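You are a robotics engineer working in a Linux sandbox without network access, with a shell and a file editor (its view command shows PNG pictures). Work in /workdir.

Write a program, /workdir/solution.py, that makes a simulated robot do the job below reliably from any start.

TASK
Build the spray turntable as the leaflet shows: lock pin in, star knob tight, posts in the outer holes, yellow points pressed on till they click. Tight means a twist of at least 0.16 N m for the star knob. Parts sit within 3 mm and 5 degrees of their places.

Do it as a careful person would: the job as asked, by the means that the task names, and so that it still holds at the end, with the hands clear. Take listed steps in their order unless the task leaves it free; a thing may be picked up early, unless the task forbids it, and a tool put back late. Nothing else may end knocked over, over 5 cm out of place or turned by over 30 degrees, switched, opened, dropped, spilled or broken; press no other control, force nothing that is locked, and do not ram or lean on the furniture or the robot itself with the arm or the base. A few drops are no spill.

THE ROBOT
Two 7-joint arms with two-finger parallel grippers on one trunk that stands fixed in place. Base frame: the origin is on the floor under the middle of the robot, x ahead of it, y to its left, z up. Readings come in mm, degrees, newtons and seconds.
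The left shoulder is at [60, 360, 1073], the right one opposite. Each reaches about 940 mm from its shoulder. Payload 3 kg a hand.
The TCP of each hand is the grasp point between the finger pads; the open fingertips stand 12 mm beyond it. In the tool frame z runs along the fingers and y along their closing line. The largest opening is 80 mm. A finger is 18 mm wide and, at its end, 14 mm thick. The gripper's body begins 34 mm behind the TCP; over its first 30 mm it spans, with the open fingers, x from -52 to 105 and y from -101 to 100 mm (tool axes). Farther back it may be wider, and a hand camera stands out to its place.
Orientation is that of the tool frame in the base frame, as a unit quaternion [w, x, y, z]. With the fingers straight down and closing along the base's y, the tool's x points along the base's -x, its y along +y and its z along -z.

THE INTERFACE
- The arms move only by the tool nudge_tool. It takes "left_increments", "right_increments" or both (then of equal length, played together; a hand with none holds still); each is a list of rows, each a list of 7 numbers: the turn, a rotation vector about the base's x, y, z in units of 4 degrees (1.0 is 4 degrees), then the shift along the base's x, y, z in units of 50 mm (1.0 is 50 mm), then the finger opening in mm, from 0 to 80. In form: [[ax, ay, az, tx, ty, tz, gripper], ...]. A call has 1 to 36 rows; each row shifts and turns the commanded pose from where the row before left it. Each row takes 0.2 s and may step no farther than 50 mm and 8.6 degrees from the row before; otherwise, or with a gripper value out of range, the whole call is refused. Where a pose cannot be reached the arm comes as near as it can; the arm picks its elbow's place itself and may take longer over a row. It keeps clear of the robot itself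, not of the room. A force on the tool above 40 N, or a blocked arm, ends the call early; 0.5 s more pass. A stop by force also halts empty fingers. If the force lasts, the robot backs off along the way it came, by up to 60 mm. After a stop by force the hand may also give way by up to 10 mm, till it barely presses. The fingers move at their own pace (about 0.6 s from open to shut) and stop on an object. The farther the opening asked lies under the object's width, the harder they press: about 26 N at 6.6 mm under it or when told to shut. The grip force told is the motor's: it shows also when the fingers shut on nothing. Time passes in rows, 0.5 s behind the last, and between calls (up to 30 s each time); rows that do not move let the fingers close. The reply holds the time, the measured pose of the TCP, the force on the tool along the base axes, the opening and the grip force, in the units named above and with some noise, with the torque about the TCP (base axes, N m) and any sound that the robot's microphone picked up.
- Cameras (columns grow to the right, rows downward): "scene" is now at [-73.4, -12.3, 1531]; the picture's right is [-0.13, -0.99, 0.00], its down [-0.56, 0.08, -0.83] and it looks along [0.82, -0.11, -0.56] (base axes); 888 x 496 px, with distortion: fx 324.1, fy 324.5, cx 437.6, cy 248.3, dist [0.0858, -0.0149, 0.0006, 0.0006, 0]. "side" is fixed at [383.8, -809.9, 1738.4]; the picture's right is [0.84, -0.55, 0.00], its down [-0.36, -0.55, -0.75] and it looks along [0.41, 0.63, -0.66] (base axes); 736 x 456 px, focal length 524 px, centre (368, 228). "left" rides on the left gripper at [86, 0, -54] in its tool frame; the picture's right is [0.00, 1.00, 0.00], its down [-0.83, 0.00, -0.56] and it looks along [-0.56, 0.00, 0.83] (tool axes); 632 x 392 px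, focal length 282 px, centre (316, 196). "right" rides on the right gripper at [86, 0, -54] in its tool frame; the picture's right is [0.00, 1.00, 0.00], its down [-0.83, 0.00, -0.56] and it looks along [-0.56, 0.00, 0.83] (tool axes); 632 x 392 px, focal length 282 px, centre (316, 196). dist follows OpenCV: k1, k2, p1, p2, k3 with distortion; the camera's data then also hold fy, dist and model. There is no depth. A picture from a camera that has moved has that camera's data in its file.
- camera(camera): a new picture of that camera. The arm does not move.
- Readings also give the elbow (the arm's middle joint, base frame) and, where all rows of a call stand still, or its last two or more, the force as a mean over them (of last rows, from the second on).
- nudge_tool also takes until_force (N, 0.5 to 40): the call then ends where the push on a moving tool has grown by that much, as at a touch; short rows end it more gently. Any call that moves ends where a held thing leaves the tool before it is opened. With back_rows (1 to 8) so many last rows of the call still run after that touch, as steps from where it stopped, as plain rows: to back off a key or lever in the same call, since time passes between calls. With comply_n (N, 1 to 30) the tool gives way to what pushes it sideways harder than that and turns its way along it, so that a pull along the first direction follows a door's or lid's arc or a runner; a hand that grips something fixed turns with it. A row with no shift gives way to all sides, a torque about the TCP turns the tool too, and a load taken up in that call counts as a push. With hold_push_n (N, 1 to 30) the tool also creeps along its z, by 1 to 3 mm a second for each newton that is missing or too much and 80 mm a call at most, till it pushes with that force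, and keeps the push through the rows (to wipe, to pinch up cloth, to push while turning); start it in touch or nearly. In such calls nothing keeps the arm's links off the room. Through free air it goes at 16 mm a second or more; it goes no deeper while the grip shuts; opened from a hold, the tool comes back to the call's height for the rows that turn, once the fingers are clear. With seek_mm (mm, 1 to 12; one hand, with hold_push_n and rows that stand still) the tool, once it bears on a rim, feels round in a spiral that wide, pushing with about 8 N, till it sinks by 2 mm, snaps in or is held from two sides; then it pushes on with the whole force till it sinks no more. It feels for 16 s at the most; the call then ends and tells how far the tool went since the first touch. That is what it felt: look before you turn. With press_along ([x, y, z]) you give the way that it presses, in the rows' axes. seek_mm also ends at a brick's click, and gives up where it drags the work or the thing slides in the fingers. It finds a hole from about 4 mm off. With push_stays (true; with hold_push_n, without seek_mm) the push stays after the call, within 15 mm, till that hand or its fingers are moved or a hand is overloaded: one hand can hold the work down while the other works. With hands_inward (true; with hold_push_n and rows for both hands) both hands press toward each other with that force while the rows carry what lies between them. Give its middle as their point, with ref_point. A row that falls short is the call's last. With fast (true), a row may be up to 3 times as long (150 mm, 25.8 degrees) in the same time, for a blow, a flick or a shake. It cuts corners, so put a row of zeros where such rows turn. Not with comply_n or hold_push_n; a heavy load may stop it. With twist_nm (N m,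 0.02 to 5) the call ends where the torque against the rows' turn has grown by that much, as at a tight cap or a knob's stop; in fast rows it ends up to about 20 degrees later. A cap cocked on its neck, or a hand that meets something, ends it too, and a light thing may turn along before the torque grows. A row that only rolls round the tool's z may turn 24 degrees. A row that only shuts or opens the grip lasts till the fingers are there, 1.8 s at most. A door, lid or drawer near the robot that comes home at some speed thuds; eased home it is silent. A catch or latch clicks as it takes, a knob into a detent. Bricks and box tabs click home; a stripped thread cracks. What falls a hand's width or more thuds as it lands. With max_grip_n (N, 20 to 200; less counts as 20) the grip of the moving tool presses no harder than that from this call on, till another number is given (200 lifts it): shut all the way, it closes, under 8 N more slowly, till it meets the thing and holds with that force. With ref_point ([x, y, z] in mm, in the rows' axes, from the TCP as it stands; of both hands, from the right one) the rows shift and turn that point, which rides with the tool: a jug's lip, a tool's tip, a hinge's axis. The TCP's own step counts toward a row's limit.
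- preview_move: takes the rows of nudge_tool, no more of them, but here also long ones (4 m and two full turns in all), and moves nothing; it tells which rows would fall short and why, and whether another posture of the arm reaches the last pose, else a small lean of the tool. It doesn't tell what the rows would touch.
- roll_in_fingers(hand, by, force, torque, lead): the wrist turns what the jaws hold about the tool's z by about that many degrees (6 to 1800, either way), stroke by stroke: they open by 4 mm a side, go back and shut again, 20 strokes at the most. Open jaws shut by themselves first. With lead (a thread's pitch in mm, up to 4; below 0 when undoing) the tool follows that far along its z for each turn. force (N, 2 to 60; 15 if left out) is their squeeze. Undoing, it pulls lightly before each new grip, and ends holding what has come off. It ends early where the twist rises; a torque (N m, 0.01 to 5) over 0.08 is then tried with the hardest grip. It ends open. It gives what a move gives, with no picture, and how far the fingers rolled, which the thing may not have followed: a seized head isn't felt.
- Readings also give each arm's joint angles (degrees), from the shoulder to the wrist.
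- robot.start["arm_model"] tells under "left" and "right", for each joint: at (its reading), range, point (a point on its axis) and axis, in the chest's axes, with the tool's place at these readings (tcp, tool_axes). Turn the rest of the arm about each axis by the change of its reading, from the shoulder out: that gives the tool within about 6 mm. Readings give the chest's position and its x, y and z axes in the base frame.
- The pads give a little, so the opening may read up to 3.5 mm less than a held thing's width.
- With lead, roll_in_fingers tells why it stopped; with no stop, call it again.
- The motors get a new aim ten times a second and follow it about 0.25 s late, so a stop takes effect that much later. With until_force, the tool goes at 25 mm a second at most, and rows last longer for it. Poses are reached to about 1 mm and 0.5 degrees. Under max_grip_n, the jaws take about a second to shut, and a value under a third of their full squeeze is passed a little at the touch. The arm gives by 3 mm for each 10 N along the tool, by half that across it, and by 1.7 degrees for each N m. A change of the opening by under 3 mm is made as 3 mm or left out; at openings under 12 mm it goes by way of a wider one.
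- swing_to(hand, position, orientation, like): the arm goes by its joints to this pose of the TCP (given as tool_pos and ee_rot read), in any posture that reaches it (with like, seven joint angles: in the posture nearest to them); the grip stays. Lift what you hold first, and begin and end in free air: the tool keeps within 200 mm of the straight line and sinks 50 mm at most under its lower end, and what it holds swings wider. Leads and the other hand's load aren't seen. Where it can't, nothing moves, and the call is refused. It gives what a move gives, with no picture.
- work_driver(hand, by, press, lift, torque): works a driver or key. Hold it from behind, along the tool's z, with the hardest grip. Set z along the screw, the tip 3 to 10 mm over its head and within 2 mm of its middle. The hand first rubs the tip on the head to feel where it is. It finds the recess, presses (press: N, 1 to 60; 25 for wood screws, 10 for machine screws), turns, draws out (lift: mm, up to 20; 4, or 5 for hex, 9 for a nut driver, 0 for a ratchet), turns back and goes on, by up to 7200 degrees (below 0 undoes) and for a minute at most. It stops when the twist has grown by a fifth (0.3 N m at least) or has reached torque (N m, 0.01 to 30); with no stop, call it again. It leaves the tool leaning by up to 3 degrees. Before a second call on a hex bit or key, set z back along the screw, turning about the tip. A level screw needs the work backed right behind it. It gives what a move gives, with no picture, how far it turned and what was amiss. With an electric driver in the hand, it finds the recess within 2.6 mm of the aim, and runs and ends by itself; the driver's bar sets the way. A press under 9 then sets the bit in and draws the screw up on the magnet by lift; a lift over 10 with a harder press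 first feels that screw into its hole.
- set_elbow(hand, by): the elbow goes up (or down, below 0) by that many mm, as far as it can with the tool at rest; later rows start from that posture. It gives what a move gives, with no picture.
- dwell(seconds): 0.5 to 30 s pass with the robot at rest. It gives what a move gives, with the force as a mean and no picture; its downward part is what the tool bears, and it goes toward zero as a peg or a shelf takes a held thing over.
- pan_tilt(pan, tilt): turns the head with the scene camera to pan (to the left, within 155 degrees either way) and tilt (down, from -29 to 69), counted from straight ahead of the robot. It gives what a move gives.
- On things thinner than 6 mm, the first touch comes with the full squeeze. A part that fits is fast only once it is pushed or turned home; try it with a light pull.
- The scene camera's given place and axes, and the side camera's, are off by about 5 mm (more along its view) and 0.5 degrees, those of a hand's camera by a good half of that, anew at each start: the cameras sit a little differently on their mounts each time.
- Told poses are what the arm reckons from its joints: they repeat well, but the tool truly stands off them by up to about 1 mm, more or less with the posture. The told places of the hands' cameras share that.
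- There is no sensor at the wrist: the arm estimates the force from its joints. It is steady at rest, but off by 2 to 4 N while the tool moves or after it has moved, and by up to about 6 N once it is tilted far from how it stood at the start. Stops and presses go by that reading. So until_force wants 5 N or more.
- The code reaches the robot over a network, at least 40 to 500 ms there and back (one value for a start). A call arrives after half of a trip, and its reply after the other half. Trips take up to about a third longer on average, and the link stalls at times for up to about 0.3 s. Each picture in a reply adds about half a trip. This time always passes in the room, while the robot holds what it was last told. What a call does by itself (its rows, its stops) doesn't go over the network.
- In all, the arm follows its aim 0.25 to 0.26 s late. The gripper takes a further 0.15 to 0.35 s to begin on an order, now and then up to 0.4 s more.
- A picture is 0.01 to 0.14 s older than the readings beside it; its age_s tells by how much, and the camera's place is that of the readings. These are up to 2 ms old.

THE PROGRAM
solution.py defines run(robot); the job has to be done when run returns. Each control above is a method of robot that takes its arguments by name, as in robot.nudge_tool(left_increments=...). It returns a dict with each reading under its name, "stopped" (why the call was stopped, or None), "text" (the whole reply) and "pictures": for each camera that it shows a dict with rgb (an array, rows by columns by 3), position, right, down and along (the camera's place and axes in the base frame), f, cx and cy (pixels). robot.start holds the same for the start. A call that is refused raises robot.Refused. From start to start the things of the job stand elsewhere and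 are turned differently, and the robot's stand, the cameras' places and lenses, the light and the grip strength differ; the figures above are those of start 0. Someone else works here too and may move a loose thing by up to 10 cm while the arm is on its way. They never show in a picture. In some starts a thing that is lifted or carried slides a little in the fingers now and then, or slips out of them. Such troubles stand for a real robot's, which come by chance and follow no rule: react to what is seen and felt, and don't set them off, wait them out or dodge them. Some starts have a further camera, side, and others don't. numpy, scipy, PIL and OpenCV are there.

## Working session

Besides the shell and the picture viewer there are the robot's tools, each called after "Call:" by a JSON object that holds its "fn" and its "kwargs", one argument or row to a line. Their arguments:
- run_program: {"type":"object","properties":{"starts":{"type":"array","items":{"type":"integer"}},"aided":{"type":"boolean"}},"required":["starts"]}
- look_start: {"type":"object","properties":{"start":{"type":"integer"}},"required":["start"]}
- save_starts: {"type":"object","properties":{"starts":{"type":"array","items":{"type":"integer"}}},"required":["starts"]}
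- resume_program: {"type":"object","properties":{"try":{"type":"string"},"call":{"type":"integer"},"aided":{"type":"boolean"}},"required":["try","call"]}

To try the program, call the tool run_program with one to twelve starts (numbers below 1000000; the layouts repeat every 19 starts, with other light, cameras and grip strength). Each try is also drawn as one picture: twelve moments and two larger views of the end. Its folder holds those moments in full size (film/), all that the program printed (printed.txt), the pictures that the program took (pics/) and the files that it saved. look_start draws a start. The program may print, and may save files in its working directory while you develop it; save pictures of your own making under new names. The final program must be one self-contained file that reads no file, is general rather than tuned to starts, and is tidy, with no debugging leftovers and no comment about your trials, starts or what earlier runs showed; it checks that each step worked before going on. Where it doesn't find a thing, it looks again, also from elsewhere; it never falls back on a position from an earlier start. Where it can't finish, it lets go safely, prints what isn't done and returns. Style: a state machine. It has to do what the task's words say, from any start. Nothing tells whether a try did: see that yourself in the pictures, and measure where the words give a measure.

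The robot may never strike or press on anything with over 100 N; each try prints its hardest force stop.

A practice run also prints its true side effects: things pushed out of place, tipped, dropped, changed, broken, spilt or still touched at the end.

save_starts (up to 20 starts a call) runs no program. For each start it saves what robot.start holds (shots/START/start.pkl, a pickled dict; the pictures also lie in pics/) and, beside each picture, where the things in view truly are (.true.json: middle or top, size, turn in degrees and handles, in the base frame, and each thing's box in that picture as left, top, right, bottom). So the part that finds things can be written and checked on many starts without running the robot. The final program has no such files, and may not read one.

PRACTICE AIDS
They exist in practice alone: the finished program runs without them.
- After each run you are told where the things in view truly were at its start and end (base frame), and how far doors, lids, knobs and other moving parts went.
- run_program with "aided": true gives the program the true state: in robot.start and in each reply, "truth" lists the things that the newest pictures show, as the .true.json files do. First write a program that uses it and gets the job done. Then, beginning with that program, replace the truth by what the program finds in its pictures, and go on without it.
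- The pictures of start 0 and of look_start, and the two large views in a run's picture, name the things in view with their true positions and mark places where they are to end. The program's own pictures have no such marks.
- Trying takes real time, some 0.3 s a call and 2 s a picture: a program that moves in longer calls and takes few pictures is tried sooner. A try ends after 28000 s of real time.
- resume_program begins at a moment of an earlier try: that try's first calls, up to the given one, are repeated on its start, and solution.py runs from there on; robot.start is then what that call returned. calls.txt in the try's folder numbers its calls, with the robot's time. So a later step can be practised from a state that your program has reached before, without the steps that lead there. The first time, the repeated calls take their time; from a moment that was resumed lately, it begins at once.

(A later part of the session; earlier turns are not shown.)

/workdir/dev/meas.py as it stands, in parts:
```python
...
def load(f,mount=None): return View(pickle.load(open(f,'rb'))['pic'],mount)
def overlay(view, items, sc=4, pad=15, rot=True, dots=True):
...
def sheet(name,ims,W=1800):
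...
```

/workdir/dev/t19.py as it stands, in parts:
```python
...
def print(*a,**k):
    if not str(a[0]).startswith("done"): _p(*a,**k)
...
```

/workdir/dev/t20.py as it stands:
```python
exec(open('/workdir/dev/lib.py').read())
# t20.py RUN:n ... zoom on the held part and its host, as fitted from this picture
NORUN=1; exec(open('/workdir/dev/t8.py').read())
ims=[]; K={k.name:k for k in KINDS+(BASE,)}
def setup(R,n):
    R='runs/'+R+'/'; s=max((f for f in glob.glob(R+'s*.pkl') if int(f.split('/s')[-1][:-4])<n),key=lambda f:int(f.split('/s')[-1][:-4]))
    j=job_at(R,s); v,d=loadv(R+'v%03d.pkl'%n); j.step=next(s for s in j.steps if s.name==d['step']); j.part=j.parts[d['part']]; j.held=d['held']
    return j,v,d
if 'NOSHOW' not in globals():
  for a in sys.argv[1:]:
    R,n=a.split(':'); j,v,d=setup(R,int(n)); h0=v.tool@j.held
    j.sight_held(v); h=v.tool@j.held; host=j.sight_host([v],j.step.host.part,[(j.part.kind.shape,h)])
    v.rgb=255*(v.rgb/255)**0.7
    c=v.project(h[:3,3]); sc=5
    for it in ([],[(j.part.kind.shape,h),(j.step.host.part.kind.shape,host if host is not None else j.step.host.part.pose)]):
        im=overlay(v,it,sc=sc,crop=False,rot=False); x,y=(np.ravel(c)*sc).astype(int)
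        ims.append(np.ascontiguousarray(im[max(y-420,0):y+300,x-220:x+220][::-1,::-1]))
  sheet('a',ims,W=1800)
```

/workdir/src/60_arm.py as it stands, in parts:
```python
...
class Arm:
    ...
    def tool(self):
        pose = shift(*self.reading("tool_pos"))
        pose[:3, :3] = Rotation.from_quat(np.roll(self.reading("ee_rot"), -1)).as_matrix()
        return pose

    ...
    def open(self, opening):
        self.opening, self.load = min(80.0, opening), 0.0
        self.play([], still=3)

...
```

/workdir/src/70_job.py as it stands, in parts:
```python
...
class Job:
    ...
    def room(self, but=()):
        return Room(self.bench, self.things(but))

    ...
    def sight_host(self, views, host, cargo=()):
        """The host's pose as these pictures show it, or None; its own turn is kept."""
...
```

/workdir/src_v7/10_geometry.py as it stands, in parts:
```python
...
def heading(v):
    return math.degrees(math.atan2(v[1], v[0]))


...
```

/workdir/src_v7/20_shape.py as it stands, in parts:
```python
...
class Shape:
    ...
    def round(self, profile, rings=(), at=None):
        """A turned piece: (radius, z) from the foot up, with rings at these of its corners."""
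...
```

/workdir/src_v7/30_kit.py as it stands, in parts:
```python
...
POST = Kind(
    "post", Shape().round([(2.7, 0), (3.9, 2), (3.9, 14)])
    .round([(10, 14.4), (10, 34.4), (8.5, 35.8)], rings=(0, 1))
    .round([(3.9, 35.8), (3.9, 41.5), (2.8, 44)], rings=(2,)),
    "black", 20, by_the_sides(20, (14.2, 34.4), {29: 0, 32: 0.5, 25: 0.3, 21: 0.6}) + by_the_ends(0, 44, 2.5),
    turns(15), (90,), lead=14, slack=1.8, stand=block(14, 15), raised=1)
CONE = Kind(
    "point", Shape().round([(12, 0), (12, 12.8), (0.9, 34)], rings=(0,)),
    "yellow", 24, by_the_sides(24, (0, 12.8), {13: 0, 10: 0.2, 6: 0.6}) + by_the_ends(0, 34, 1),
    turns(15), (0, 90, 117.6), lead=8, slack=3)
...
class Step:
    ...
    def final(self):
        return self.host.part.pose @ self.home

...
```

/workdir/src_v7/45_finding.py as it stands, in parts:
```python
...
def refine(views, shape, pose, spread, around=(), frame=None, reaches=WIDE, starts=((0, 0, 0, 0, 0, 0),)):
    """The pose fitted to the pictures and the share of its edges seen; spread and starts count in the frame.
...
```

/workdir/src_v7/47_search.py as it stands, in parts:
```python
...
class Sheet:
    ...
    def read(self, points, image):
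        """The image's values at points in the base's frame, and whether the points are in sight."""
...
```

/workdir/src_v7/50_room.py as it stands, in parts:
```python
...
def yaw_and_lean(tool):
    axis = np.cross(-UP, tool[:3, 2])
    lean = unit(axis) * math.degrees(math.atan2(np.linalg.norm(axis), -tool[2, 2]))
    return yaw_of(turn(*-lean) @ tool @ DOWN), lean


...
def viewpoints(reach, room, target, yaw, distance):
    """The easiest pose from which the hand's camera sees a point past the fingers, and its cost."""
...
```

View /workdir/pics/a.png

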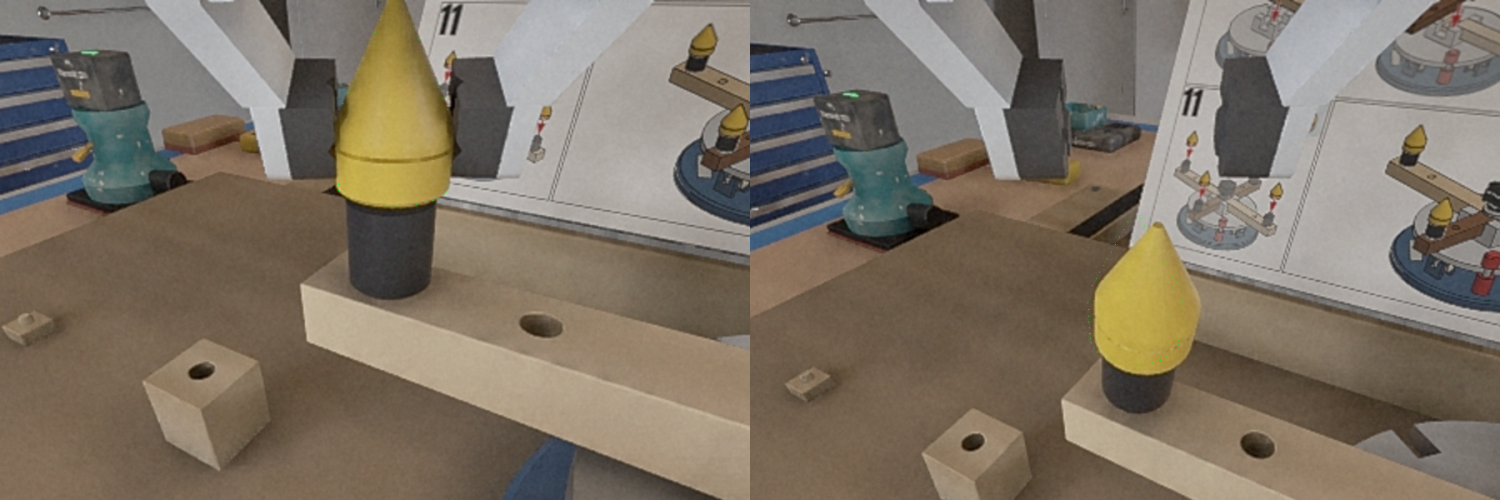

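```bash
cd /workdir && grep -n "verify q0.22" -B3 -A14 runs/029_start108/log.txt | cut -c1-200; cat > /tmp/v.py <<'EOF'
NOSHOW=1
exec(open('/workdir/dev/t20.py').read())
j,v,d=setup('029_start108',839); step=j.step; part=j.part
print('tool',v.tool[:3,3],yaw_and_lean(v.tool))
host=j.sight_host([v],step.host.part,[(part.kind.shape,step.final)]); print('host',host[:3,3],step.host.part.pose[:3,3])
place=host@step.home
for sp in ((0.3,0.3,2,1,1,3),(2,2,1,1,1,3)):
    pose,share=refine([v],CONE.shape,place,sp,[],place); print(share,pose[:3,3]-place[:3,3])
ims=[overlay(v,[(POST.shape,host),(CONE.shape,place)],sc=5)]
j.bench=j.bench; arm=j.arms[1]; room=j.room([part]); spot=np.r_[step.final[:2,3],996]
for yaw in (-55+12,12,67):
    p,c=viewpoints(arm.reach,room,spot,yaw,250); print(p[:3,3],yaw_and_lean(p),c,[viewpoints(a.reach,room,spot,heading(spot-a.reach.shoulder),250)[1] for a in j.arms])
sheet('a',ims)
EOF
python3 /tmp/v.py; python3 - <<'EOF'
import pickle
for n in (840,844): 
    d=pickle.load(open('/workdir/runs/029_start108/u%d.pkl'%n,'rb')); print(d['spot'],d['arm'],d['surveys'])
EOF
```

```text
511-[838 t1523 c0.0] release 
512-      pic 839
513-      sight_host q0.53 d [1.99 0.2  0.02] r [-0. -0. -0.]
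514:      verify q0.22 d [ 0.11 -0.27 -2.18] r [ 0.84  0.34 -0.  ]
515-verify: the point is not seen to be home
516-      #840 ['until_force'] ['right hand out of reach, approached as far as the arm can: row 2 (row 2: the arm is stretched; short by 7.0 mm and 0.0 degrees)'] [755.5, 95.4, 1141.2] [-0.8, -2.5, 2.
517-[840 t1524 c0.0] recover 
518-survey: the right arm did not reach its pose
519-[844 t1535 c0.0] recover 
520-      pic 848
521-      pic 852
522-      pic 856
523-      pic 860
524-      pic 864
525-      pic 870
526-      pic 874
527-      pic 878
528-      pic 882
tool [ 756.73   95.36 1136.41] (29.577987936594976, array([  9.53, -16.74,   0.  ]))
host [ 758.46   97.16 1044.22] [ 756.47   96.96 1044.2 ]
0.22002327179890555 [ 0.11 -0.27 -2.18]
0.3259379648369293 [-5.81 -5.24  2.26]
[ 691.47   80.44 1154.61] (-43.0, array([ 10.97, -16.72,   0.  ])) 1.7551076032477093 [np.float64(0.500000000000001), np.float64(1.500000000000001)]
[ 686.71   60.94 1149.27] (11.999999999999996, array([ 10.97, -16.72,   0.  ])) 1.5119997637367681 [np.float64(0.500000000000001), np.float64(1.500000000000001)]
[ 699.8    44.84 1150.04] (67.0, array([ 10.97, -16.72,   0.  ])) 1.5300969998663145 [np.float64(0.500000000000001), np.float64(1.500000000000001)]
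[756.68151225  96.4402156  996.20442497] 1 3
None 1 4
```

View /workdir/pics/a.png

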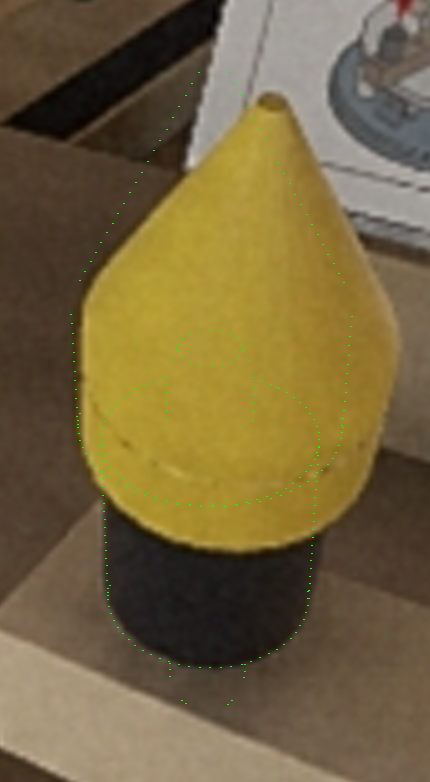

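```bash
cd /workdir && cat > solution.py <<'EOF'
import numpy as np
def run(robot):
    def show(tag, r, pic=True):
        s = ''
        if pic:
            t = robot.camera(camera='right').get('truth') or []
            s = [(q['name'][:6], q['centre'], q['tilt']) for q in t if q['name'] in ('riser post', 'cone point', 'long arm') and q['centre'][1] > -60 and q['centre'][0] < 800 and q['centre'][0] > 700]
        print(tag, r['right_tool_pos'], r['right_contact_force'], r['right_wrist_torque'], r['right_width'], [l for l in r['text'].split('\n') if 'heard' in l or 'reach' in l], s)
    row = lambda dz, g: [0, 0, 0, 0, 0, dz / 50, g]
    show('start', robot.start)
    show('unload', robot.nudge_tool(right_increments=[row(12.2 / 11, 0)] * 11 + [row(0, 0)]))
    show('open', robot.nudge_tool(right_increments=[row(0, 32)] * 3))
    show('rise', robot.nudge_tool(right_increments=[row(5, 32)] * 3))
    show('rise', robot.nudge_tool(right_increments=[row(12.5, 32)] * 2 + [row(0, 32)] * 2))
EOF
```

```text
(no output)
```

Call:
{"fn": "resume_program", "kwargs": {
  "try": "029_start108",
  "call": 834,
  "aided": true
}}

```text
start 108: the program ran to its end; ended at 1524 s after 9 calls; force stops 0; side effects: none; picture: runs/030_start108/film.png
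truly, at the start (base frame, mm): nylon roller middle [675.0, 350.0, 990.0], turned -89.0 degrees; nylon roller middle [675.0, 292.0, 990.0], turned -89.0 degrees; nylon roller middle [675.0, 234.0, 990.0], turned -89.0 degrees; nylon roller middle [675.0, 176.0, 990.0], turned -89.0 degrees; bronze bushing middle [745.0, 350.0, 996.0], turned -90.0 degrees; platter middle [880.0, 280.0, 994.0], turned -90.0 degrees; long arm middle [805.0, -430.0, 985.0], turned 0.0 degrees; short arm middle [770.0, -370.0, 985.0], turned 0.0 degrees; thick washer middle [745.0, 292.0, 985.0], turned -90.0 degrees; lock pin middle [745.0, 165.0, 1000.0], turned -90.0 degrees; riser post middle [670.0, -310.0, 999.0], turned -90.0 degrees; riser post middle [726.0, -310.0, 999.0], turned -90.0 degrees; riser post middle [782.0, -310.0, 999.0], turned -90.0 degrees; riser post middle [838.0, -310.0, 999.0], turned -90.0 degrees; star knob middle [745.0, 227.0, 989.0], turned -90.0 degrees; cone point middle [670.0, -247.0, 993.0], turned -90.0 degrees
truly, at the end (base frame, mm): nylon roller middle [817.0, -36.0, 1008.0], turned 90.0 degrees; nylon roller middle [755.0, 27.0, 1008.0], turned -180.0 degrees; nylon roller middle [693.0, -35.0, 1008.0], turned -90.0 degrees; nylon roller middle [755.0, -97.0, 1008.0], turned 0.0 degrees; bronze bushing middle [755.0, -35.0, 1012.0], turned -125.0 degrees; platter middle [755.0, -35.0, 1040.0], turned -91.0 degrees; long arm middle [755.0, -35.0, 1049.0], turned 90.0 degrees; short arm middle [755.0, -35.0, 1048.0], turned 179.0 degrees; thick washer middle [755.0, -35.0, 1059.0], turned -122.0 degrees; lock pin middle [703.0, -87.0, 1023.0], turned -103.0 degrees; riser post middle [661.0, -34.0, 1066.0], turned -46.0 degrees; riser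 post middle [849.0, -36.0, 1065.0], turned -10.0 degrees; riser post middle [754.0, -167.0, 1066.0], turned -76.0 degrees; riser post middle [756.0, 97.0, 1066.0], turned -61.0 degrees; star knob middle [755.0, -35.0, 1075.0], turned -75.0 degrees; cone point middle [756.0, 97.0, 1097.0], turned -65.0 degrees
start [756.8, 96.8, 1095.1] [-0.6, -2.6, 17.7] [0.28, 0.14, -0.02] 23.0 ['heard: snap'] [('long a', [755.0, -35.0, 1049.0], 0), ('riser ', [756.0, 97.0, 1065.0], 0), ('cone p', [756.0, 96.0, 1096.0], 0)]
unload [756.9, 96.9, 1095.8] [-0.8, -1.0, 1.9] [0.42, 0.02, -0.04] 23.0 [] [('long a', [755.0, -35.0, 1049.0], 0), ('riser ', [756.0, 96.0, 1066.0], 1), ('cone p', [756.0, 96.0, 1097.0], 1)]
open [757.1, 96.6, 1095.3] [0.5, -2.4, 1.3] [0.18, 0.24, -0.04] 32.0 [] [('long a', [755.0, -35.0, 1049.0], 0), ('riser ', [756.0, 97.0, 1066.0], 0), ('cone p', [756.0, 97.0, 1097.0], 0)]
rise [757.2, 96.3, 1110.1] [0.2, -2.6, 0.7] [0.27, 0.18, -0.08] 32.0 [] [('long a', [755.0, -35.0, 1049.0], 0), ('riser ', [756.0, 97.0, 1066.0], 0), ('cone p', [756.0, 97.0, 1097.0], 0)]
rise [756.8, 96.0, 1135.0] [-1.6, -1.1, 2.0] [0.05, 0.0, -0.02] 32.0 [] [('long a', [755.0, -35.0, 1049.0], 0), ('riser ', [756.0, 97.0, 1066.0], 0), ('cone p', [756.0, 97.0, 1097.0], 0)]
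```

```bash
cd /workdir && cat > solution.py <<'EOF'
import numpy as np
def run(robot):
    rng = np.random.default_rng(1)
    def go(d, g, n=1, still=0):
        r = robot.nudge_tool(right_increments=[[0, 0, 0, *(np.array(d) / 50 / n), g]] * n + [[0] * 6 + [g]] * still)
        h = [l for l in r['text'].split('\n') if 'heard' in l or 'stopped' in l]
        if h: print('   ', d, g, h)
        return r
    def posts():
        t = robot.camera(camera='scene').get('truth') or []
        return sorted((round(q['centre'][0]), round(q['centre'][1]), round(q['centre'][2]), q['tilt']) for q in t if q['name'] == 'riser post')
    go((0, 0, 12.2), 0, 11, 1); go((0, 0, 0), 32, 3); print(posts())
    for name, depth, side, unload, n in (('A', 12, 0, 1, 6), ('B', 12, 2, 1, 8), ('C', 22, 0, 1, 6), ('D', 22, 2, 1, 6), ('E', 6, 1, 0, 6)):
        for i in range(n):
            go((0, 0, 0), 0, 4); s = rng.uniform(-side, side, 2)
            r = go((*s, -depth), 0, 8, 2)
            if unload: u = go((0, 0, depth), 0, depth, 1)
            go((0, 0, 0), 32, 3); go((*-s, 0 if unload else depth), 32, 1, 1)
            P = posts(); bad = [p for p in P if not 1064 < p[2] < 1067 or p[3] > 2]
            if i == 0 or bad: print(name, i, s.round(1), r['right_tool_pos'][2], r['right_contact_force'], u['right_contact_force'], len(P), bad)
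            if any(p[1] > 50 for p in bad): return
EOF
```

```text
(no output)
```

Call:
{"fn": "resume_program", "kwargs": {
  "try": "029_start108",
  "call": 834,
  "aided": true
}}

```text
start 108: the program ran to its end; ended at 1531 s after 9 calls; force stops 0; side effects: none; picture: runs/031_start108/film.png
truly, at the start (base frame, mm): nylon roller middle [675.0, 350.0, 990.0], turned -89.0 degrees; nylon roller middle [675.0, 292.0, 990.0], turned -89.0 degrees; nylon roller middle [675.0, 234.0, 990.0], turned -89.0 degrees; nylon roller middle [675.0, 176.0, 990.0], turned -89.0 degrees; bronze bushing middle [745.0, 350.0, 996.0], turned -90.0 degrees; platter middle [880.0, 280.0, 994.0], turned -90.0 degrees; long arm middle [805.0, -430.0, 985.0], turned 0.0 degrees; short arm middle [770.0, -370.0, 985.0], turned 0.0 degrees; thick washer middle [745.0, 292.0, 985.0], turned -90.0 degrees; lock pin middle [745.0, 165.0, 1000.0], turned -90.0 degrees; riser post middle [670.0, -310.0, 999.0], turned -90.0 degrees; riser post middle [726.0, -310.0, 999.0], turned -90.0 degrees; riser post middle [782.0, -310.0, 999.0], turned -90.0 degrees; riser post middle [838.0, -310.0, 999.0], turned -90.0 degrees; star knob middle [745.0, 227.0, 989.0], turned -90.0 degrees; cone point middle [670.0, -247.0, 993.0], turned -90.0 degrees
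truly, at the end (base frame, mm): nylon roller middle [755.0, 27.0, 1008.0], turned -180.0 degrees; nylon roller middle [693.0, -35.0, 1008.0], turned -90.0 degrees; platter middle [755.0, -35.0, 1040.0], turned -91.0 degrees; long arm middle [755.0, -35.0, 1049.0], turned 90.0 degrees; short arm middle [755.0, -35.0, 1048.0], turned 179.0 degrees; thick washer middle [755.0, -35.0, 1059.0], turned -122.0 degrees; lock pin middle [703.0, -87.0, 1023.0], turned -103.0 degrees; riser post middle [661.0, -34.0, 1066.0], turned -46.0 degrees; riser post middle [849.0, -36.0, 1065.0], turned -10.0 degrees; riser post middle [755.0, 97.0, 1066.0], turned -39.0 degrees; star knob middle [755.0, -35.0, 1075.0], turned -75.0 degrees; cone point middle [755.0, 97.0, 1097.0], turned -44.0 degrees; cone point middle [849.0, -36.0, 1097.0], turned -76.0 degrees; cone point middle [782.0, -247.0, 993.0], turned -90.0 degrees; cone point middle [838.0, -247.0, 993.0], turned -90.0 degrees; turntable base middle [755.0, -35.0, 1025.0], turned -90.0 degrees
[(661, -34, 1066, 0), (756, 97, 1066, 0), (849, -36, 1065, 0)]
A 0 [0. 0.] 1094.8 [0.8, -2.2, 17.1] [0.2, -2.7, 2.5] 3 [(754, 97, 1066, 4)]
```

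```bash
cd /workdir && ls && ls src dev && wc -l src/* && cat src/70_job.py
```

```text
dev
pics
runs
shots
solution.py
src
src_v1
src_v2
src_v3
src_v4
src_v5
src_v6
src_v7
start0
dev:
D1.pkl
F1.pkl
build.py
c1.py
cones.py
e1.py
ed.py
f1.py
f2.py
f3.py
knob.sh
lib.py
log.sh
m1.py
m2.py
m3.py
m4.py
m5.py
meas.py
mountL1.npy
mountR1.npy
o.py
seeks.py
sift.py
slides.py
t1.py
t10.py
t11.py
t12.py
t13.py
t14.py
t15.py
t16.py
t17.py
t18.py
t19.py
t2.py
t20.py
t21.py
t22.py
t3.py
t4.py
t5.py
t6.py
t7.py
t8.py
t9.py
tail.py
v.py
x_drop.py
x_knob.py
x_knob2.py
x_stop.py
xlib.py

src:
10_geometry.py
20_shape.py
30_kit.py
35_hand.py
40_vision.py
45_finding.py
47_search.py
50_room.py
55_plan.py
60_arm.py
70_job.py
   109 src/10_geometry.py
   156 src/20_shape.py
   266 src/30_kit.py
    41 src/35_hand.py
   135 src/40_vision.py
   113 src/45_finding.py
   285 src/47_search.py
   150 src/50_room.py
   199 src/55_plan.py
   125 src/60_arm.py
   661 src/70_job.py
  2240 total
# ----------------------------------------------------------------------------
# The job, as a state machine: each state is a method that returns the next one
# ----------------------------------------------------------------------------

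class GiveUp(Exception):
    """The job cannot be finished."""


class Job:
    MOST_TRIES, MOST_KNOCKS, MOST_TROUBLES = 14, 4, 40
    SEEN = 0.28

    def __init__(self, robot):
        self.robot = robot
        self.arms = [Arm(robot, "left"), Arm(robot, "right")]
        self.workers = []  # the arms whose cameras have seen the base
        self.parts, self.stands, self.steps = [], [], leaflet_steps(None)
        self.arm = self.base = None
        self.bench = None  # the base's pose at the start; the board and the leaflet are counted from it
        self.step = self.part = self.move = None
        self.held = None  # the held part's pose in the tool
        self.seat = self.goal = None  # as the hand's camera last showed them
        self.spot = None  # where trouble last arose
        self.grasps = []  # poses of the tool tried for this step
        self.surveys = self.inspections = self.troubles = self.knocks = self.presses = 0

    def run(self):
        state = self.find_base
        while state:
            try:
                state = state()
            except (Trouble, self.robot.Refused) as trouble:
                print(f"{state.__name__}: {trouble}")
                self.troubles += 1
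                if self.troubles > self.MOST_TROUBLES + 3:
                    break
                state = self.finish if self.troubles > self.MOST_TROUBLES or not self.arm else self.recover
            except GiveUp as reason:
                print(f"giving up: {reason}")
                state = self.finish
        left = [step.name for step in self.steps if step.part is None]
        print("not done: " + "; ".join(left) if left else "the turntable is built")

    # --- what is known of the bench ------------------------------------------

    def things(self, but=()):
        parts = [(part.kind.shape, part.pose) for part in self.parts if part not in but]
        return [(LEAFLET, self.bench)] + self.stands + parts

    def room(self, but=()):
        return Room(self.bench, self.things(but))

    def loose(self, kind):
        return [part for part in self.parts if part.kind is kind and part.host is None]

    def missing(self, kind):
        return sum(step.kind is kind and step.part is None for step in self.steps) - len(self.loose(kind))

    def mount(self, step, part, place):
        """Counts a step as done; place is its seat as seen together with the part."""
        turned = 0 if part.kind.is_round else yaw_of(inverse(place) @ part.pose)
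        part.host, part.local, step.part = step.host.part, step.home @ turn(z=turned), part
        self.grasps, self.presses = [], 0
        print(f"done: {step.name}")

    def unmount(self, step):
        """Counts a step, and those that rest on it, as not done; their parts have to be found again."""
        for undone in [other for other in self.steps if other.host is step and other.part] + [step]:
            self.parts.remove(undone.part)
            undone.part = None

    def is_screwed_on(self, part):
        return part is not None and part.kind is KNOB and any(step.threaded for step in self.steps)

    def sight_host(self, views, host, cargo=()):
        """The host's pose as these pictures show it, or None; its own turn is kept."""
        around = self.things([host, self.part]) + list(cargo)
        may_turn = host is not self.base and not host.kind.is_round
        spread, starts = (1, 1, 0.1, 0.01, 0.01, may_turn + 0.01), grid(rz=(-1.5, 0, 1.5) if may_turn else (0,))
        pose, share = refine(views, host.kind.shape, host.pose, spread, around, starts=starts)
        if share < self.SEEN or gap(pose, host.pose) > 8:
            return None
        if may_turn:
            host.local = host.local @ turn(z=wrap(yaw_of(pose) - yaw_of(host.pose)))
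        return pose

    def sight_held(self, view):
        """Updates the held part's pose in the tool; False if it is not seen there.

        A small shift along the line of sight alone is put down to blur.
        """
        shape, pose, around = self.part.kind.shape, view.tool @ self.held, self.things([self.part])
        found, share = refine([view], shape, pose, (0.5, 0.5, 0.5, 0.2, 1, 0.2), around, view.tool, (4,) + FINE)
        near, far = grid((-4, 0, 4), z=(-4, 0, 4), ry=(-8, 0, 8)), grid((-8, 0, 8), z=(-6, 0, 6), ry=range(-40, 41, 10))
        for starts, enough in ((near, 0.7), (far, 0.45)):
            if share < enough:
                slid = refine([view], shape, pose, (5, 0.5, 5, 0.5, 10, 0.5), around, view.tool, starts=starts)
                found, share = slid if slid[1] > max(1.15 * share, share + 0.08, 0.44) else (found, share)
        ray, moved = unit(view.tool[:3, 3] - view.pose[:3, 3]), carry(found - pose, inverse(self.held)[:3, 3])
        if np.linalg.norm(np.cross(moved, ray)) < 1.5 and abs(moved @ ray) < 4:
            found = shift(*-(moved @ ray) * ray) @ found
        if share > self.SEEN:
            self.held = inverse(view.tool) @ found
        return share > self.SEEN

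    def pushed_base(self, views):
        """The base's pose if the pictures show that it has been pushed or turned, else None."""
        views = [view for view in views if view.inside(view.project(self.base.middle), 20)][-3:]
        built = [part for part in self.parts if part is self.base or part.host and part.kind is not PLATTER]
        shape = merged([(part.kind.shape, part.pose) for part in built], self.base.pose, edges=True)
        around, pose = self.things(built), self.base.pose
        best = pose, refine(views, shape, pose, (0.3, 0.3, 0.3, 0.01, 0.01, 0.1), around, pose, FINE)[1]
        lost = best[1] < self.SEEN + 0.1
        far, askew = (range(-24, 25, 12), range(-30, 31, 5)) if lost else ((0,), (-4, 0, 4))
        for spread, starts in ((0.01, grid(far, far)), (4, grid(far[1:-1] or far, far[1:-1] or far, rz=askew))):
            found = refine(views, shape, pose, LEVEL[:5] + (spread,), around, pose, (12,) + WIDE, starts)
            best = found if found[1] > max(best[1] + 0.05, self.SEEN) else best
        return None if alike(BASE, best[0], pose, 2, 1.5) else best[0]

    def planner_in_hand(self):
        """A planner for the held part, with the grip as it is now."""
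        grip = Grip(inverse(self.held), self.move.grip.width)
        return Planner([self.arm], self.room([self.part]), self.part.kind, [grip])

    # --- ways of the arms ----------------------------------------------------

    def park(self, arm):
        spot = arm.reach.shoulder + (330, 0.2 * arm.reach.shoulder[1], 240)
        pose = shift(*spot) @ leaning(heading(spot - arm.reach.shoulder), (0, 0))
        if gap(arm.aim, pose) > 30 and self.base:
            arm.travel(self.room(), pose)
        elif gap(arm.aim, pose) > 30:
            arm.glide(raised(pose, max(arm.aim[2, 3] - pose[2, 3], 0)), 30.0)
        if arm.is_wound_up():
            arm.unwind()

    def look_at(self, arm, target, yaw, distance, opening=80):
        if arm.is_wound_up():
            self.park(arm)
        room = self.room()
        pose, _ = viewpoints(arm.reach, room, target, yaw, distance)
        arm.travel(room, pose, opening)
        arm.play([], still=1)
        return arm.look()

    def look_around(self, target, yaws, distance):
        """Pictures of a point from these yaws, counted from the bench's, by the arm that has it easiest."""
        self.use(min(self.workers, key=lambda arm: self.strain_of_look(arm, target, distance) - (arm is self.arm) / 2))
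        return [self.look_at(self.arm, target, yaw_of(self.bench) + yaw, distance) for yaw in yaws]

    def strain_of_look(self, arm, target, distance):
        return viewpoints(arm.reach, self.room(), target, heading(target - arm.reach.shoulder), distance)[1]

    def use(self, arm):
        """Makes way for an arm."""
        if arm is not self.arm:
            self.park(self.arms[1 - self.arms.index(arm)])
            self.arm = arm
        if arm.is_wound_up():
            self.park(arm)

    # --- states: finding -----------------------------------------------------

    def find_base(self):
        def pictures():
            yield self.robot.start["pictures"]
            for arm in self.arms:
                self.park(arm)
            for pan, tilt in itertools.product((0, -40, 40, -80, 80), (35, 55)):
                self.robot.pan_tilt(pan=pan, tilt=tilt)
                yield self.robot.camera(camera="scene")["pictures"]

        for some in pictures():
            pose = spot_base([View(picture) for picture in some.values()])
            if pose is not None:
                self.base, self.bench = Part(BASE, pose), pose
                self.parts, self.steps = [self.base], leaflet_steps(self.base)
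                return self.find_cameras
        raise GiveUp("the blue base is nowhere in view")

    def find_cameras(self):
        """Finds how the hands' cameras sit and where exactly the base is; an arm that is too far off stays parked."""
        for arm, sway in itertools.product(self.arms[::-1], (0, 20, -20)):
            target = carry(self.base.pose, 25 * UP)
            easiest = min(self.strain_of_look(other, target, 230) for other in self.arms)
            if arm.mount is not None or self.strain_of_look(arm, target, 230) > easiest + 2.5:
                continue
            self.use(arm)
            out = heading(target - arm.reach.shoulder) + sway
            plan = ((0, 320, 80), (65, 240, 80), (0, 230, 30), (-65, 240, 55))
            shots = [(self.look_at(arm, target, out + yaw, far, opening), arm.width) for yaw, far, opening in plan]
            mount, pose, share = calibrate(shots, self.base.pose)
            if share > self.SEEN + 0.05:
                seen_before = any(other.mount is not None for other in self.arms)
                self.base.local, arm.mount = blend(pose, self.base.pose, 0.5 * seen_before), mount
            elif (pose := spot_base([view for view, _ in shots])) is not None:
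                self.base.local = pose
            self.bench = self.base.pose
        self.workers = [arm for arm in self.arms if arm.mount is not None]
        if not self.workers:
            raise GiveUp("the hands' cameras do not show the base")
        return self.survey

    def survey(self):
        """Looks for the loose parts: round the spot of the last trouble, and without one or often, all over."""
        sway = (0, 25, -25, 45, -45)[self.surveys % 5]
        self.surveys += 1
        spot, self.spot, self.part = self.spot, None, None
        views = [] if spot is None else self.look_around(spot, (sway / 2 - 55, sway / 2, sway / 2 + 55), 250)
        for side in (1, -1) if spot is None or self.step.tries % 4 == 3 else ():
            spots = [(50, 320, -20), (-30, 310, 0), (0, 230, 25)] + [(0, 70, -30), (-40, 70, 40)] * (self.surveys > 1)
            for x, y, yaw in spots:
                views += self.look_around(carry(self.bench, (x, y * side, 10)), [yaw * side + sway], 280)
        if self.surveys > 1 and self.pushed_base(views) is not None:
            self.follow_base()
        self.recognise(views)
        lost = any(self.missing(kind) for kind in KINDS)
        return self.survey if lost and (spot is not None or self.surveys == 1) else self.choose

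    def follow_base(self):
        """Looks whether the base has been pushed or turned on the board."""
        pose = self.pushed_base(self.look_around(self.base.middle, (-50, 0, 50), 270))
        self.base.local = self.base.pose if pose is None else pose
        return self.choose

    def recognise(self, views):
        """Brings the list of loose parts up to date."""
        before = [part for part in self.parts if part is not self.base and part.host is None]
        search = Search(views, self.bench, self.things(before))
        for part in before:
            in_doubt = search.shows(part.middle) and not self.is_screwed_on(part)
            found = search.confirm(part.kind, part.pose) if in_doubt else Find(1.0, part.pose)
            if found:
                search.accept(part.kind, found)
                part.local = found.pose
            else:
                self.parts.remove(part)
        for kind in KINDS:
            for step in self.steps:
                if step.kind is kind and step.begun and step.part is None and step.host.part and self.missing(kind):
                    self.note(kind, search.at_seat(kind, step.final))
            self.note(kind, search.find(kind, self.missing(kind)))

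    def note(self, kind, finds):
        for found in finds:
            self.parts.append(Part(kind, found.pose))
            stand = raised(found.pose, -kind.raised)
            if found.on_stand and all(gap(stand, other) > 15 for _, other in self.stands):
                self.stands.append((kind.stand, stand))
            if kind is ROLLER and self.surveys == 1:
                self.stands.append((CHOCKS, shift(*found.pose[:2, 3], self.bench[2, 3])))

    def choose(self):
        """Takes the next step of the leaflet and plans a move for it; of like parts, one that fell goes first."""
        self.part = self.held = None
        self.step = first = next((step for step in self.steps if step.part is None), None)
        if first is None:
            return self.inspect
        first.tries, self.knocks = first.tries + 1, 0
        if first.tries > self.MOST_TRIES:
            raise GiveUp(f"{first.name} did not work in {self.MOST_TRIES} tries")
        steps = [step for step in self.steps if step.kind is first.kind and step.part is None]
        parts = self.loose(first.kind)
        planners = {part: Planner(self.workers, self.room([part]), part.kind, tried=self.grasps) for part in parts}
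        for step, part in itertools.product(steps, parts):
            to_secure = step.kind in (KNOB, CONE) and not step.secured
            if not to_secure and step.holds(part.pose, 2.5):
< truncated lines 363-463 >
...r in the fingers")
                self.held[:3, :3] = move.grip.pose[:3, :3].T
            relative, host = inverse(step.place) @ move.goal, None
            if kind is not PLATTER:
                host = self.sight_host([view], step.host.part, [(kind.shape, view.tool @ self.held)])
            if host is None and kind is CONE and self.knocks:
                self.unmount(step.host)
                raise Trouble("the post is not seen in its hole")
            self.seat = self.seat if host is None else host @ step.seat
            self.goal = self.seat @ relative
            over = raised(self.goal, self.seat[2, 3] + kind.lead + 6 - self.goal[2, 3]) @ inverse(self.held)
            if gap(arm.tool, over) < 3 and np.linalg.norm(rotation_between(arm.tool, over)) < 3:
                across = (0, -1.2, 1.2, -2.2, 2.2)[self.knocks] * unit(over[:3, 0] * (1, 1, 0))
                arm.settle(shift(*across) @ over)
                return self.line_up if kind is PIN else self.insert
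            arm.settle(raised(over, 4), 0.7)
            view = arm.look()
            self.sight_held(view)
        raise Trouble(f"the {kind.name} does not come to rest over its seat")

    def line_up(self):
        """Dips the pin into the platter's notch and draws that over the socket; the platter turns freely."""
        arm, platter = self.arm, next(part for part in self.parts if part.kind is PLATTER)
        around = self.things([platter, self.part]) + [(PIN.shape, arm.tool @ self.held)]
        seen, share = refine([arm.look()], PLATTER.shape, platter.pose, (1, 1, 0.1, 0.01, 0.01, 3), around,
                             starts=grid(rz=range(-44, 45, 4)))
        spindle, socket = self.base.pose[:3, 3], self.goal[:3, 3]
        off = wrap(yaw_of(seen) - yaw_of(self.base.pose), 180) * (share > self.SEEN)
        home, dip = self.goal @ inverse(self.held), 19

        def tool(angle, height):
            return shift(*carry(about(spindle, angle), socket) - socket + height * UP) @ home

        arm.settle(tool(off + (0, 1.5, -1.5, 3, -3)[self.knocks], PIN.lead + 6))
        for force in (8, 11):
            if not arm.lower(home[2, 3] + dip, force):
                break
        if arm.tool[2, 3] - home[2, 3] > dip + 3:
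            arm.seek(5)
        short = arm.tool[2, 3] - home[2, 3]
        if short > dip + 3:
            return self.miss(short)
        platter.local = turn(z=-wrap(yaw_of(platter.local), 180)) @ platter.local
        if short > dip - 6:
            arm.glide(raised(arm.aim, dip - short), 3.0)
            arm.play([tool(angle, dip) for angle in np.linspace(off, 0, int(abs(off) / 1.5) + 2)[1:]])
            arm.settle(tool(0, dip), 0.5)
        return self.insert

    def insert(self):
        """Lowers the part until it touches; where that is too early, feels for the way in."""
        arm, kind = self.arm, self.part.kind
        home = self.goal @ inverse(self.held)
        drop = self.goal[2, 3] - self.seat[2, 3]
        for force, beyond in ((8, 3), (13, 5)):
            arm.lower(home[2, 3] - beyond * (drop < 0.5), force)
            short = arm.tool[2, 3] - home[2, 3]
            if short < kind.slack or abs(short + drop - kind.lead) < 2.5:
                break
        if (short > kind.slack or kind.catches) and "snap" not in arm.sounds:
            arm.seek(4 + (self.knocks > 1) if short > kind.slack else 2)
        if kind is CONE and "snap" in arm.sounds:
            return self.click
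        self.sight_held(arm.look())
        short = (arm.tool @ self.held)[2, 3] - self.goal[2, 3]
        if short > kind.slack + 1 and short + drop > kind.drop + 1:
            return self.miss(short + drop)
        if kind.catches:
            arm.settle(raised(home, arm.tool[2, 3] - home[2, 3]), 0.6)
        return {KNOB: self.tighten, CONE: self.click}.get(kind, self.release)

    def miss(self, short):
        """Lifts a part that stopped short of its seat, for another try."""
        arm, kind = self.arm, self.part.kind
        print(f"the {kind.name} stopped {short:.1f} mm short of its seat")
        arm.glide(raised(arm.aim, max(kind.lead + 10 - short, 5)), 5.0)
        self.knocks += 1
        if self.knocks > self.MOST_KNOCKS:
            raise Trouble(f"the {kind.name} does not go home")
        return self.align

    def stroke_range(self, spindle):
        """The angles, counted from where the hand is, between which it can turn about the spindle."""
        arm, room = self.arm, self.room([self.part])
        angles = np.arange(-180, 121, 10)
        tools = np.array([about(spindle, angle) @ arm.tool for angle in angles])
        spare = crowding(room, tools, self.move.grip.width + OPEN_BY - LET_GO_BY, LET_GO_BY)
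        hard = angles[arm.reach.strain(tools, room) + spare >= OUT_OF_REACH]
        low, high = hard[hard < 0].max(initial=-190) + 10, hard[hard > 0].min(initial=130) - 10
        high = high // STROKE * STROKE
        return max(-STROKE * max(-low // STROKE, 1), high - 180), high

    def tighten(self):
        """Screws the knob down until it resists with well over the twist asked for.

        The hand aims too low while it turns: pressed on the board, the light base does not turn along.
        """
        arm, width, start, press = self.arm, self.move.grip.width, self.arm.tool, 6.0
        spindle = (start @ self.held + self.seat)[:3, 3] / 2
        to_go = max(360 * (start @ self.held - self.step.final)[2, 3] / THREAD_PITCH, 0)
        low, high = self.stroke_range(spindle)
        angle = turned = 0.0

        def tool(to, lower=0.0):
            sunk = THREAD_PITCH / 360 * min(turned + max(angle - to, 0), to_go)
            return about(spindle, to) @ raised(start, -sunk - lower)

        def way(to, step, lower=0.0):
            return [tool(a, lower) for a in np.linspace(angle, to, math.ceil(abs(to - angle) / step) + 1)]

        for _ in range(120):
            end, loaded = min(low, angle - 20), -np.inf
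            if arm.play([tool(angle, press / 2), *way(end, 6, press), tool(end)], twist_nm=0.45):
                end = angle - 100 + wrap(heading(arm.tool[:3, 1]) - heading(start[:3, 1]) - angle + 100) - 5
                arm.play([tool(end, press)], still=2)
                loaded = arm.reading("wrist_torque")[2]
                arm.play([tool(end + 1)])
            angle, turned, on_tips = end, turned + angle - end, arm.width > 37.5
            arm.open(width + OPEN_BY)
            resisting = loaded - arm.reading("wrist_torque")[2]
            if resisting > 0.35:
                print(f"the knob holds against {resisting:.2f} N m")
                self.step.secured = self.step.threaded = turned > to_go - 900
                return self.release
            if turned > to_go + 1600:
                break
            lobes = angle + on_tips * STROKE / 2
            back = max(lobes + (high + 10 - lobes) // STROKE * STROKE, angle)
            arm.play(way(back, 7.5)[1:-1])
            arm.settle(tool(back), 0.7)
            angle, self.step.threaded = back, False
            arm.shut(width, leeway=3)
            self.step.threaded, self.part.local = turned > 540 or to_go < 1500, arm.tool @ self.held
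        self.step.threaded = False
        raise Trouble("the knob does not get tight")

    def click(self):
        """Presses the point on until it snaps; one that stays silent under two firm presses was home before."""
        arm, step = self.arm, self.step
        arm.play([], still=2)
        rest = arm.reading("contact_force")[2]
        for _ in range(16):
            if "snap" in arm.sounds:
                break
            arm.glide(raised(arm.aim, -2), still=2)
            push = arm.reading("contact_force")[2] - rest
            if push > 31:
                self.presses += 1
                break
            if push < 4 and (arm.tool @ self.held - step.final)[2, 3] < -8:
                self.unmount(step.host)
                raise Trouble("no post is felt under the point")
        step.secured = "snap" in arm.sounds or self.presses > 1
        if "snap" not in arm.sounds:
            print("the point did not click")
        return self.release

    def set_down(self):
        arm = self.arm
        planned = self.held
        self.sight_held(arm.look())
        tool = self.move.goal @ inverse(self.held)
        if self.room([self.part]).lift(tool, hand_points(round(arm.width), 0, 3))[0] > 0:
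            tool = self.move.goal @ inverse(planned)
        arm.settle(raised(tool, max(arm.aim[2, 3] - tool[2, 3], 14)), 0.6)
        for force in (7, 11):
            arm.lower(tool[2, 3] - 4, force)
            if arm.tool[2, 3] < tool[2, 3] + 4:
                break
        self.move.goal = arm.tool @ self.held
        return self.release

    def release(self):
        """Takes the push off before it lets go: a cross that springs back would throw its posts out."""
        arm, part = self.arm, self.part
        part.local = self.move.goal
        if arm.load:
            arm.glide(raised(arm.aim, max(arm.tool[2, 3] - arm.aim[2, 3], 0)), 1.2, still=1)
            arm.open(self.move.grip.width + LET_GO_BY)
        self.held = None
        arm.glide(raised(arm.aim, 15), 5.0)
        arm.glide(raised(arm.aim, LOOK_FROM - 20), still=2)
        if self.move.step:
            return self.verify
        self.spot = part.middle
        return self.survey

    def verify(self):
        """Checks in a picture that the part sits in its seat."""
        part, step = self.part, self.step
        views = [self.arm.look()]
        host = self.sight_host(views, step.host.part, [(part.kind.shape, step.final)])
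        place = step.final if host is None else host @ step.home
        around = [(shape, place @ inverse(step.final) @ pose) for shape, pose in self.things([part])]
        starts = grid(rz=range(-28, 29, 4) if part.kind in (KNOB, PLATTER) else (0,))
        pose, share = refine(views, part.kind.shape, place, (0.3, 0.3, 2, 1, 1, 3), around, place, starts=starts)
        part.local = step.final @ inverse(place) @ pose
        home = share > self.SEEN + 0.07 and step.holds(part.pose, 2.5) or self.is_screwed_on(part)
        if not home or part.kind in (KNOB, CONE) and not step.secured:
            self.parts.remove(part)
            raise Trouble(f"the {part.kind.name} is not seen to be home")
        self.mount(step, part, step.final)
        return self.follow_base if part.kind is KNOB else self.choose

    # --- states: trouble and the end -------------------------------------------

    def recover(self):
        """Frees the hand after trouble, and has the bench looked at again."""
        arm, part = self.arm, self.part
        on_thread = part is not None and part.kind is KNOB and self.held is not None and self.step.holds(
            arm.tool @ self.held, 9)
        if arm.load and not on_thread:
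            return self.put_away
        if part is not None:
            self.spot = part.middle if self.held is None else arm.tool[:3, 3]
            self.spot = np.r_[self.spot[:2], self.bench[2, 3] + 20]
            if part in self.parts and not self.is_screwed_on(part):
                self.parts.remove(part)
        self.part = self.held = None
        if arm.opening == 0:
            arm.open(arm.width + LET_GO_BY)
        arm.glide(raised(arm.aim, 40), 6.0, until_force=15)
        return self.survey if self.workers else self.find_cameras

    def put_away(self):
        """Plans to lay a held part back or on the board; if the way to such a spot has just failed, right here."""
        arm, kind, move, planner = self.arm, self.part.kind, self.move, self.planner_in_hand()
        now, back = arm.tool @ self.held, self.grasps[-1] @ self.held
        as_it_is = shift(*-now[:3, 3]) @ now
        as_it_is = raised(as_it_is, -carry(as_it_is, kind.shape.corners())[:, 2].min())
        if move.step is None:
            move.goal = shift(*now[:2, 3], self.bench[2, 3]) @ as_it_is
            return self.set_down
        as_it_was = alike(kind, back, self.part.pose, 6, 5) and not self.has_fallen(self.part)
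        options = [(0, self.part.pose) if as_it_was else (OUT_OF_REACH + 20, back)]
        for penalty, rests in ((0, kind.rests[:1]), (8, [as_it_is]), (16, [raised(as_it_is, 6)])):
            for place in () if as_it_was else free_places(planner.room, kind, rests):
                station = planner.station(place, np.inf, LET_GO_BY)
                options.append((station.costs[0, 0] + penalty, station.poses[0, 0]))
        move.step, move.goal = None, min(options, key=lambda option: option[0])[1]
        return self.carry

    def drag(self):
        """Draws a part that no grasp suits into the open, under the tips of the shut fingers."""
        part, room = self.part, self.room()
        arm, start, end = Planner(self.workers, self.room([part]), part.kind, tried=self.grasps).drag(part.pose)
        print(f"no grasp suits the {part.kind.name} as it lies")
        self.spot = part.middle
        self.parts.remove(part)
        if arm:
            self.use(arm)
            self.grasps.append(start)
            arm.travel(room, raised(start, 7) @ shift(z=-WAY_IN), 0)
            arm.settle(raised(start, 7) @ shift(z=-WAY_IN), 1.0)
            if not arm.glide(raised(start, 7), 4.0, until_force=12):
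                arm.settle(raised(start, 7), 0.7)
                arm.glide(raised(start, -4), 1.0, until_force=6)
                arm.glide(raised(end, arm.aim[2, 3] - end[2, 3] - 1.5), 3.0, until_force=15)
                arm.glide(raised(arm.aim, 8), 3.0)
            arm.glide(arm.aim @ shift(z=-WAY_IN), 6.0)
        return self.survey

    def inspect(self):
        """Looks the finished turntable over; a point that is not in its seat is looked for and put on again."""
        self.inspections += 1
        views = self.look_around(carry(self.base.pose, 90 * UP), (-50, 0, 50), 290)

        def in_place(step):
            around, starts = self.things([step.part]), grid((-4, 0, 4), (-4, 0, 4))
            pose, share = refine(views, step.kind.shape, step.final, (2, 2, 1, 1, 1, 1), around, starts=starts)
            return share > self.SEEN and alike(step.kind, pose, step.final, 9, 8)

        for step in self.steps if self.inspections < 3 else ():
            if step.kind is CONE and not in_place(step):
                print(f"{step.name}: it is not seen there any more")
                self.unmount(step)
                if not in_place(step.host):
                    self.unmount(step.host)
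                return self.survey
        return self.finish

    def finish(self):
        """Lets go of anything still held, on whatever lies under it, and draws the hands back."""
        for arm in self.arms:
            if arm.load:
                arm.load = 0.0
                arm.glide(raised(arm.aim, self.bench[2, 3] - arm.aim[2, 3]), 3.0, until_force=8)
            if arm.opening == 0:
                arm.open(arm.width + LET_GO_BY)
            self.park(arm)


def run(robot):
    Job(robot).run()
```

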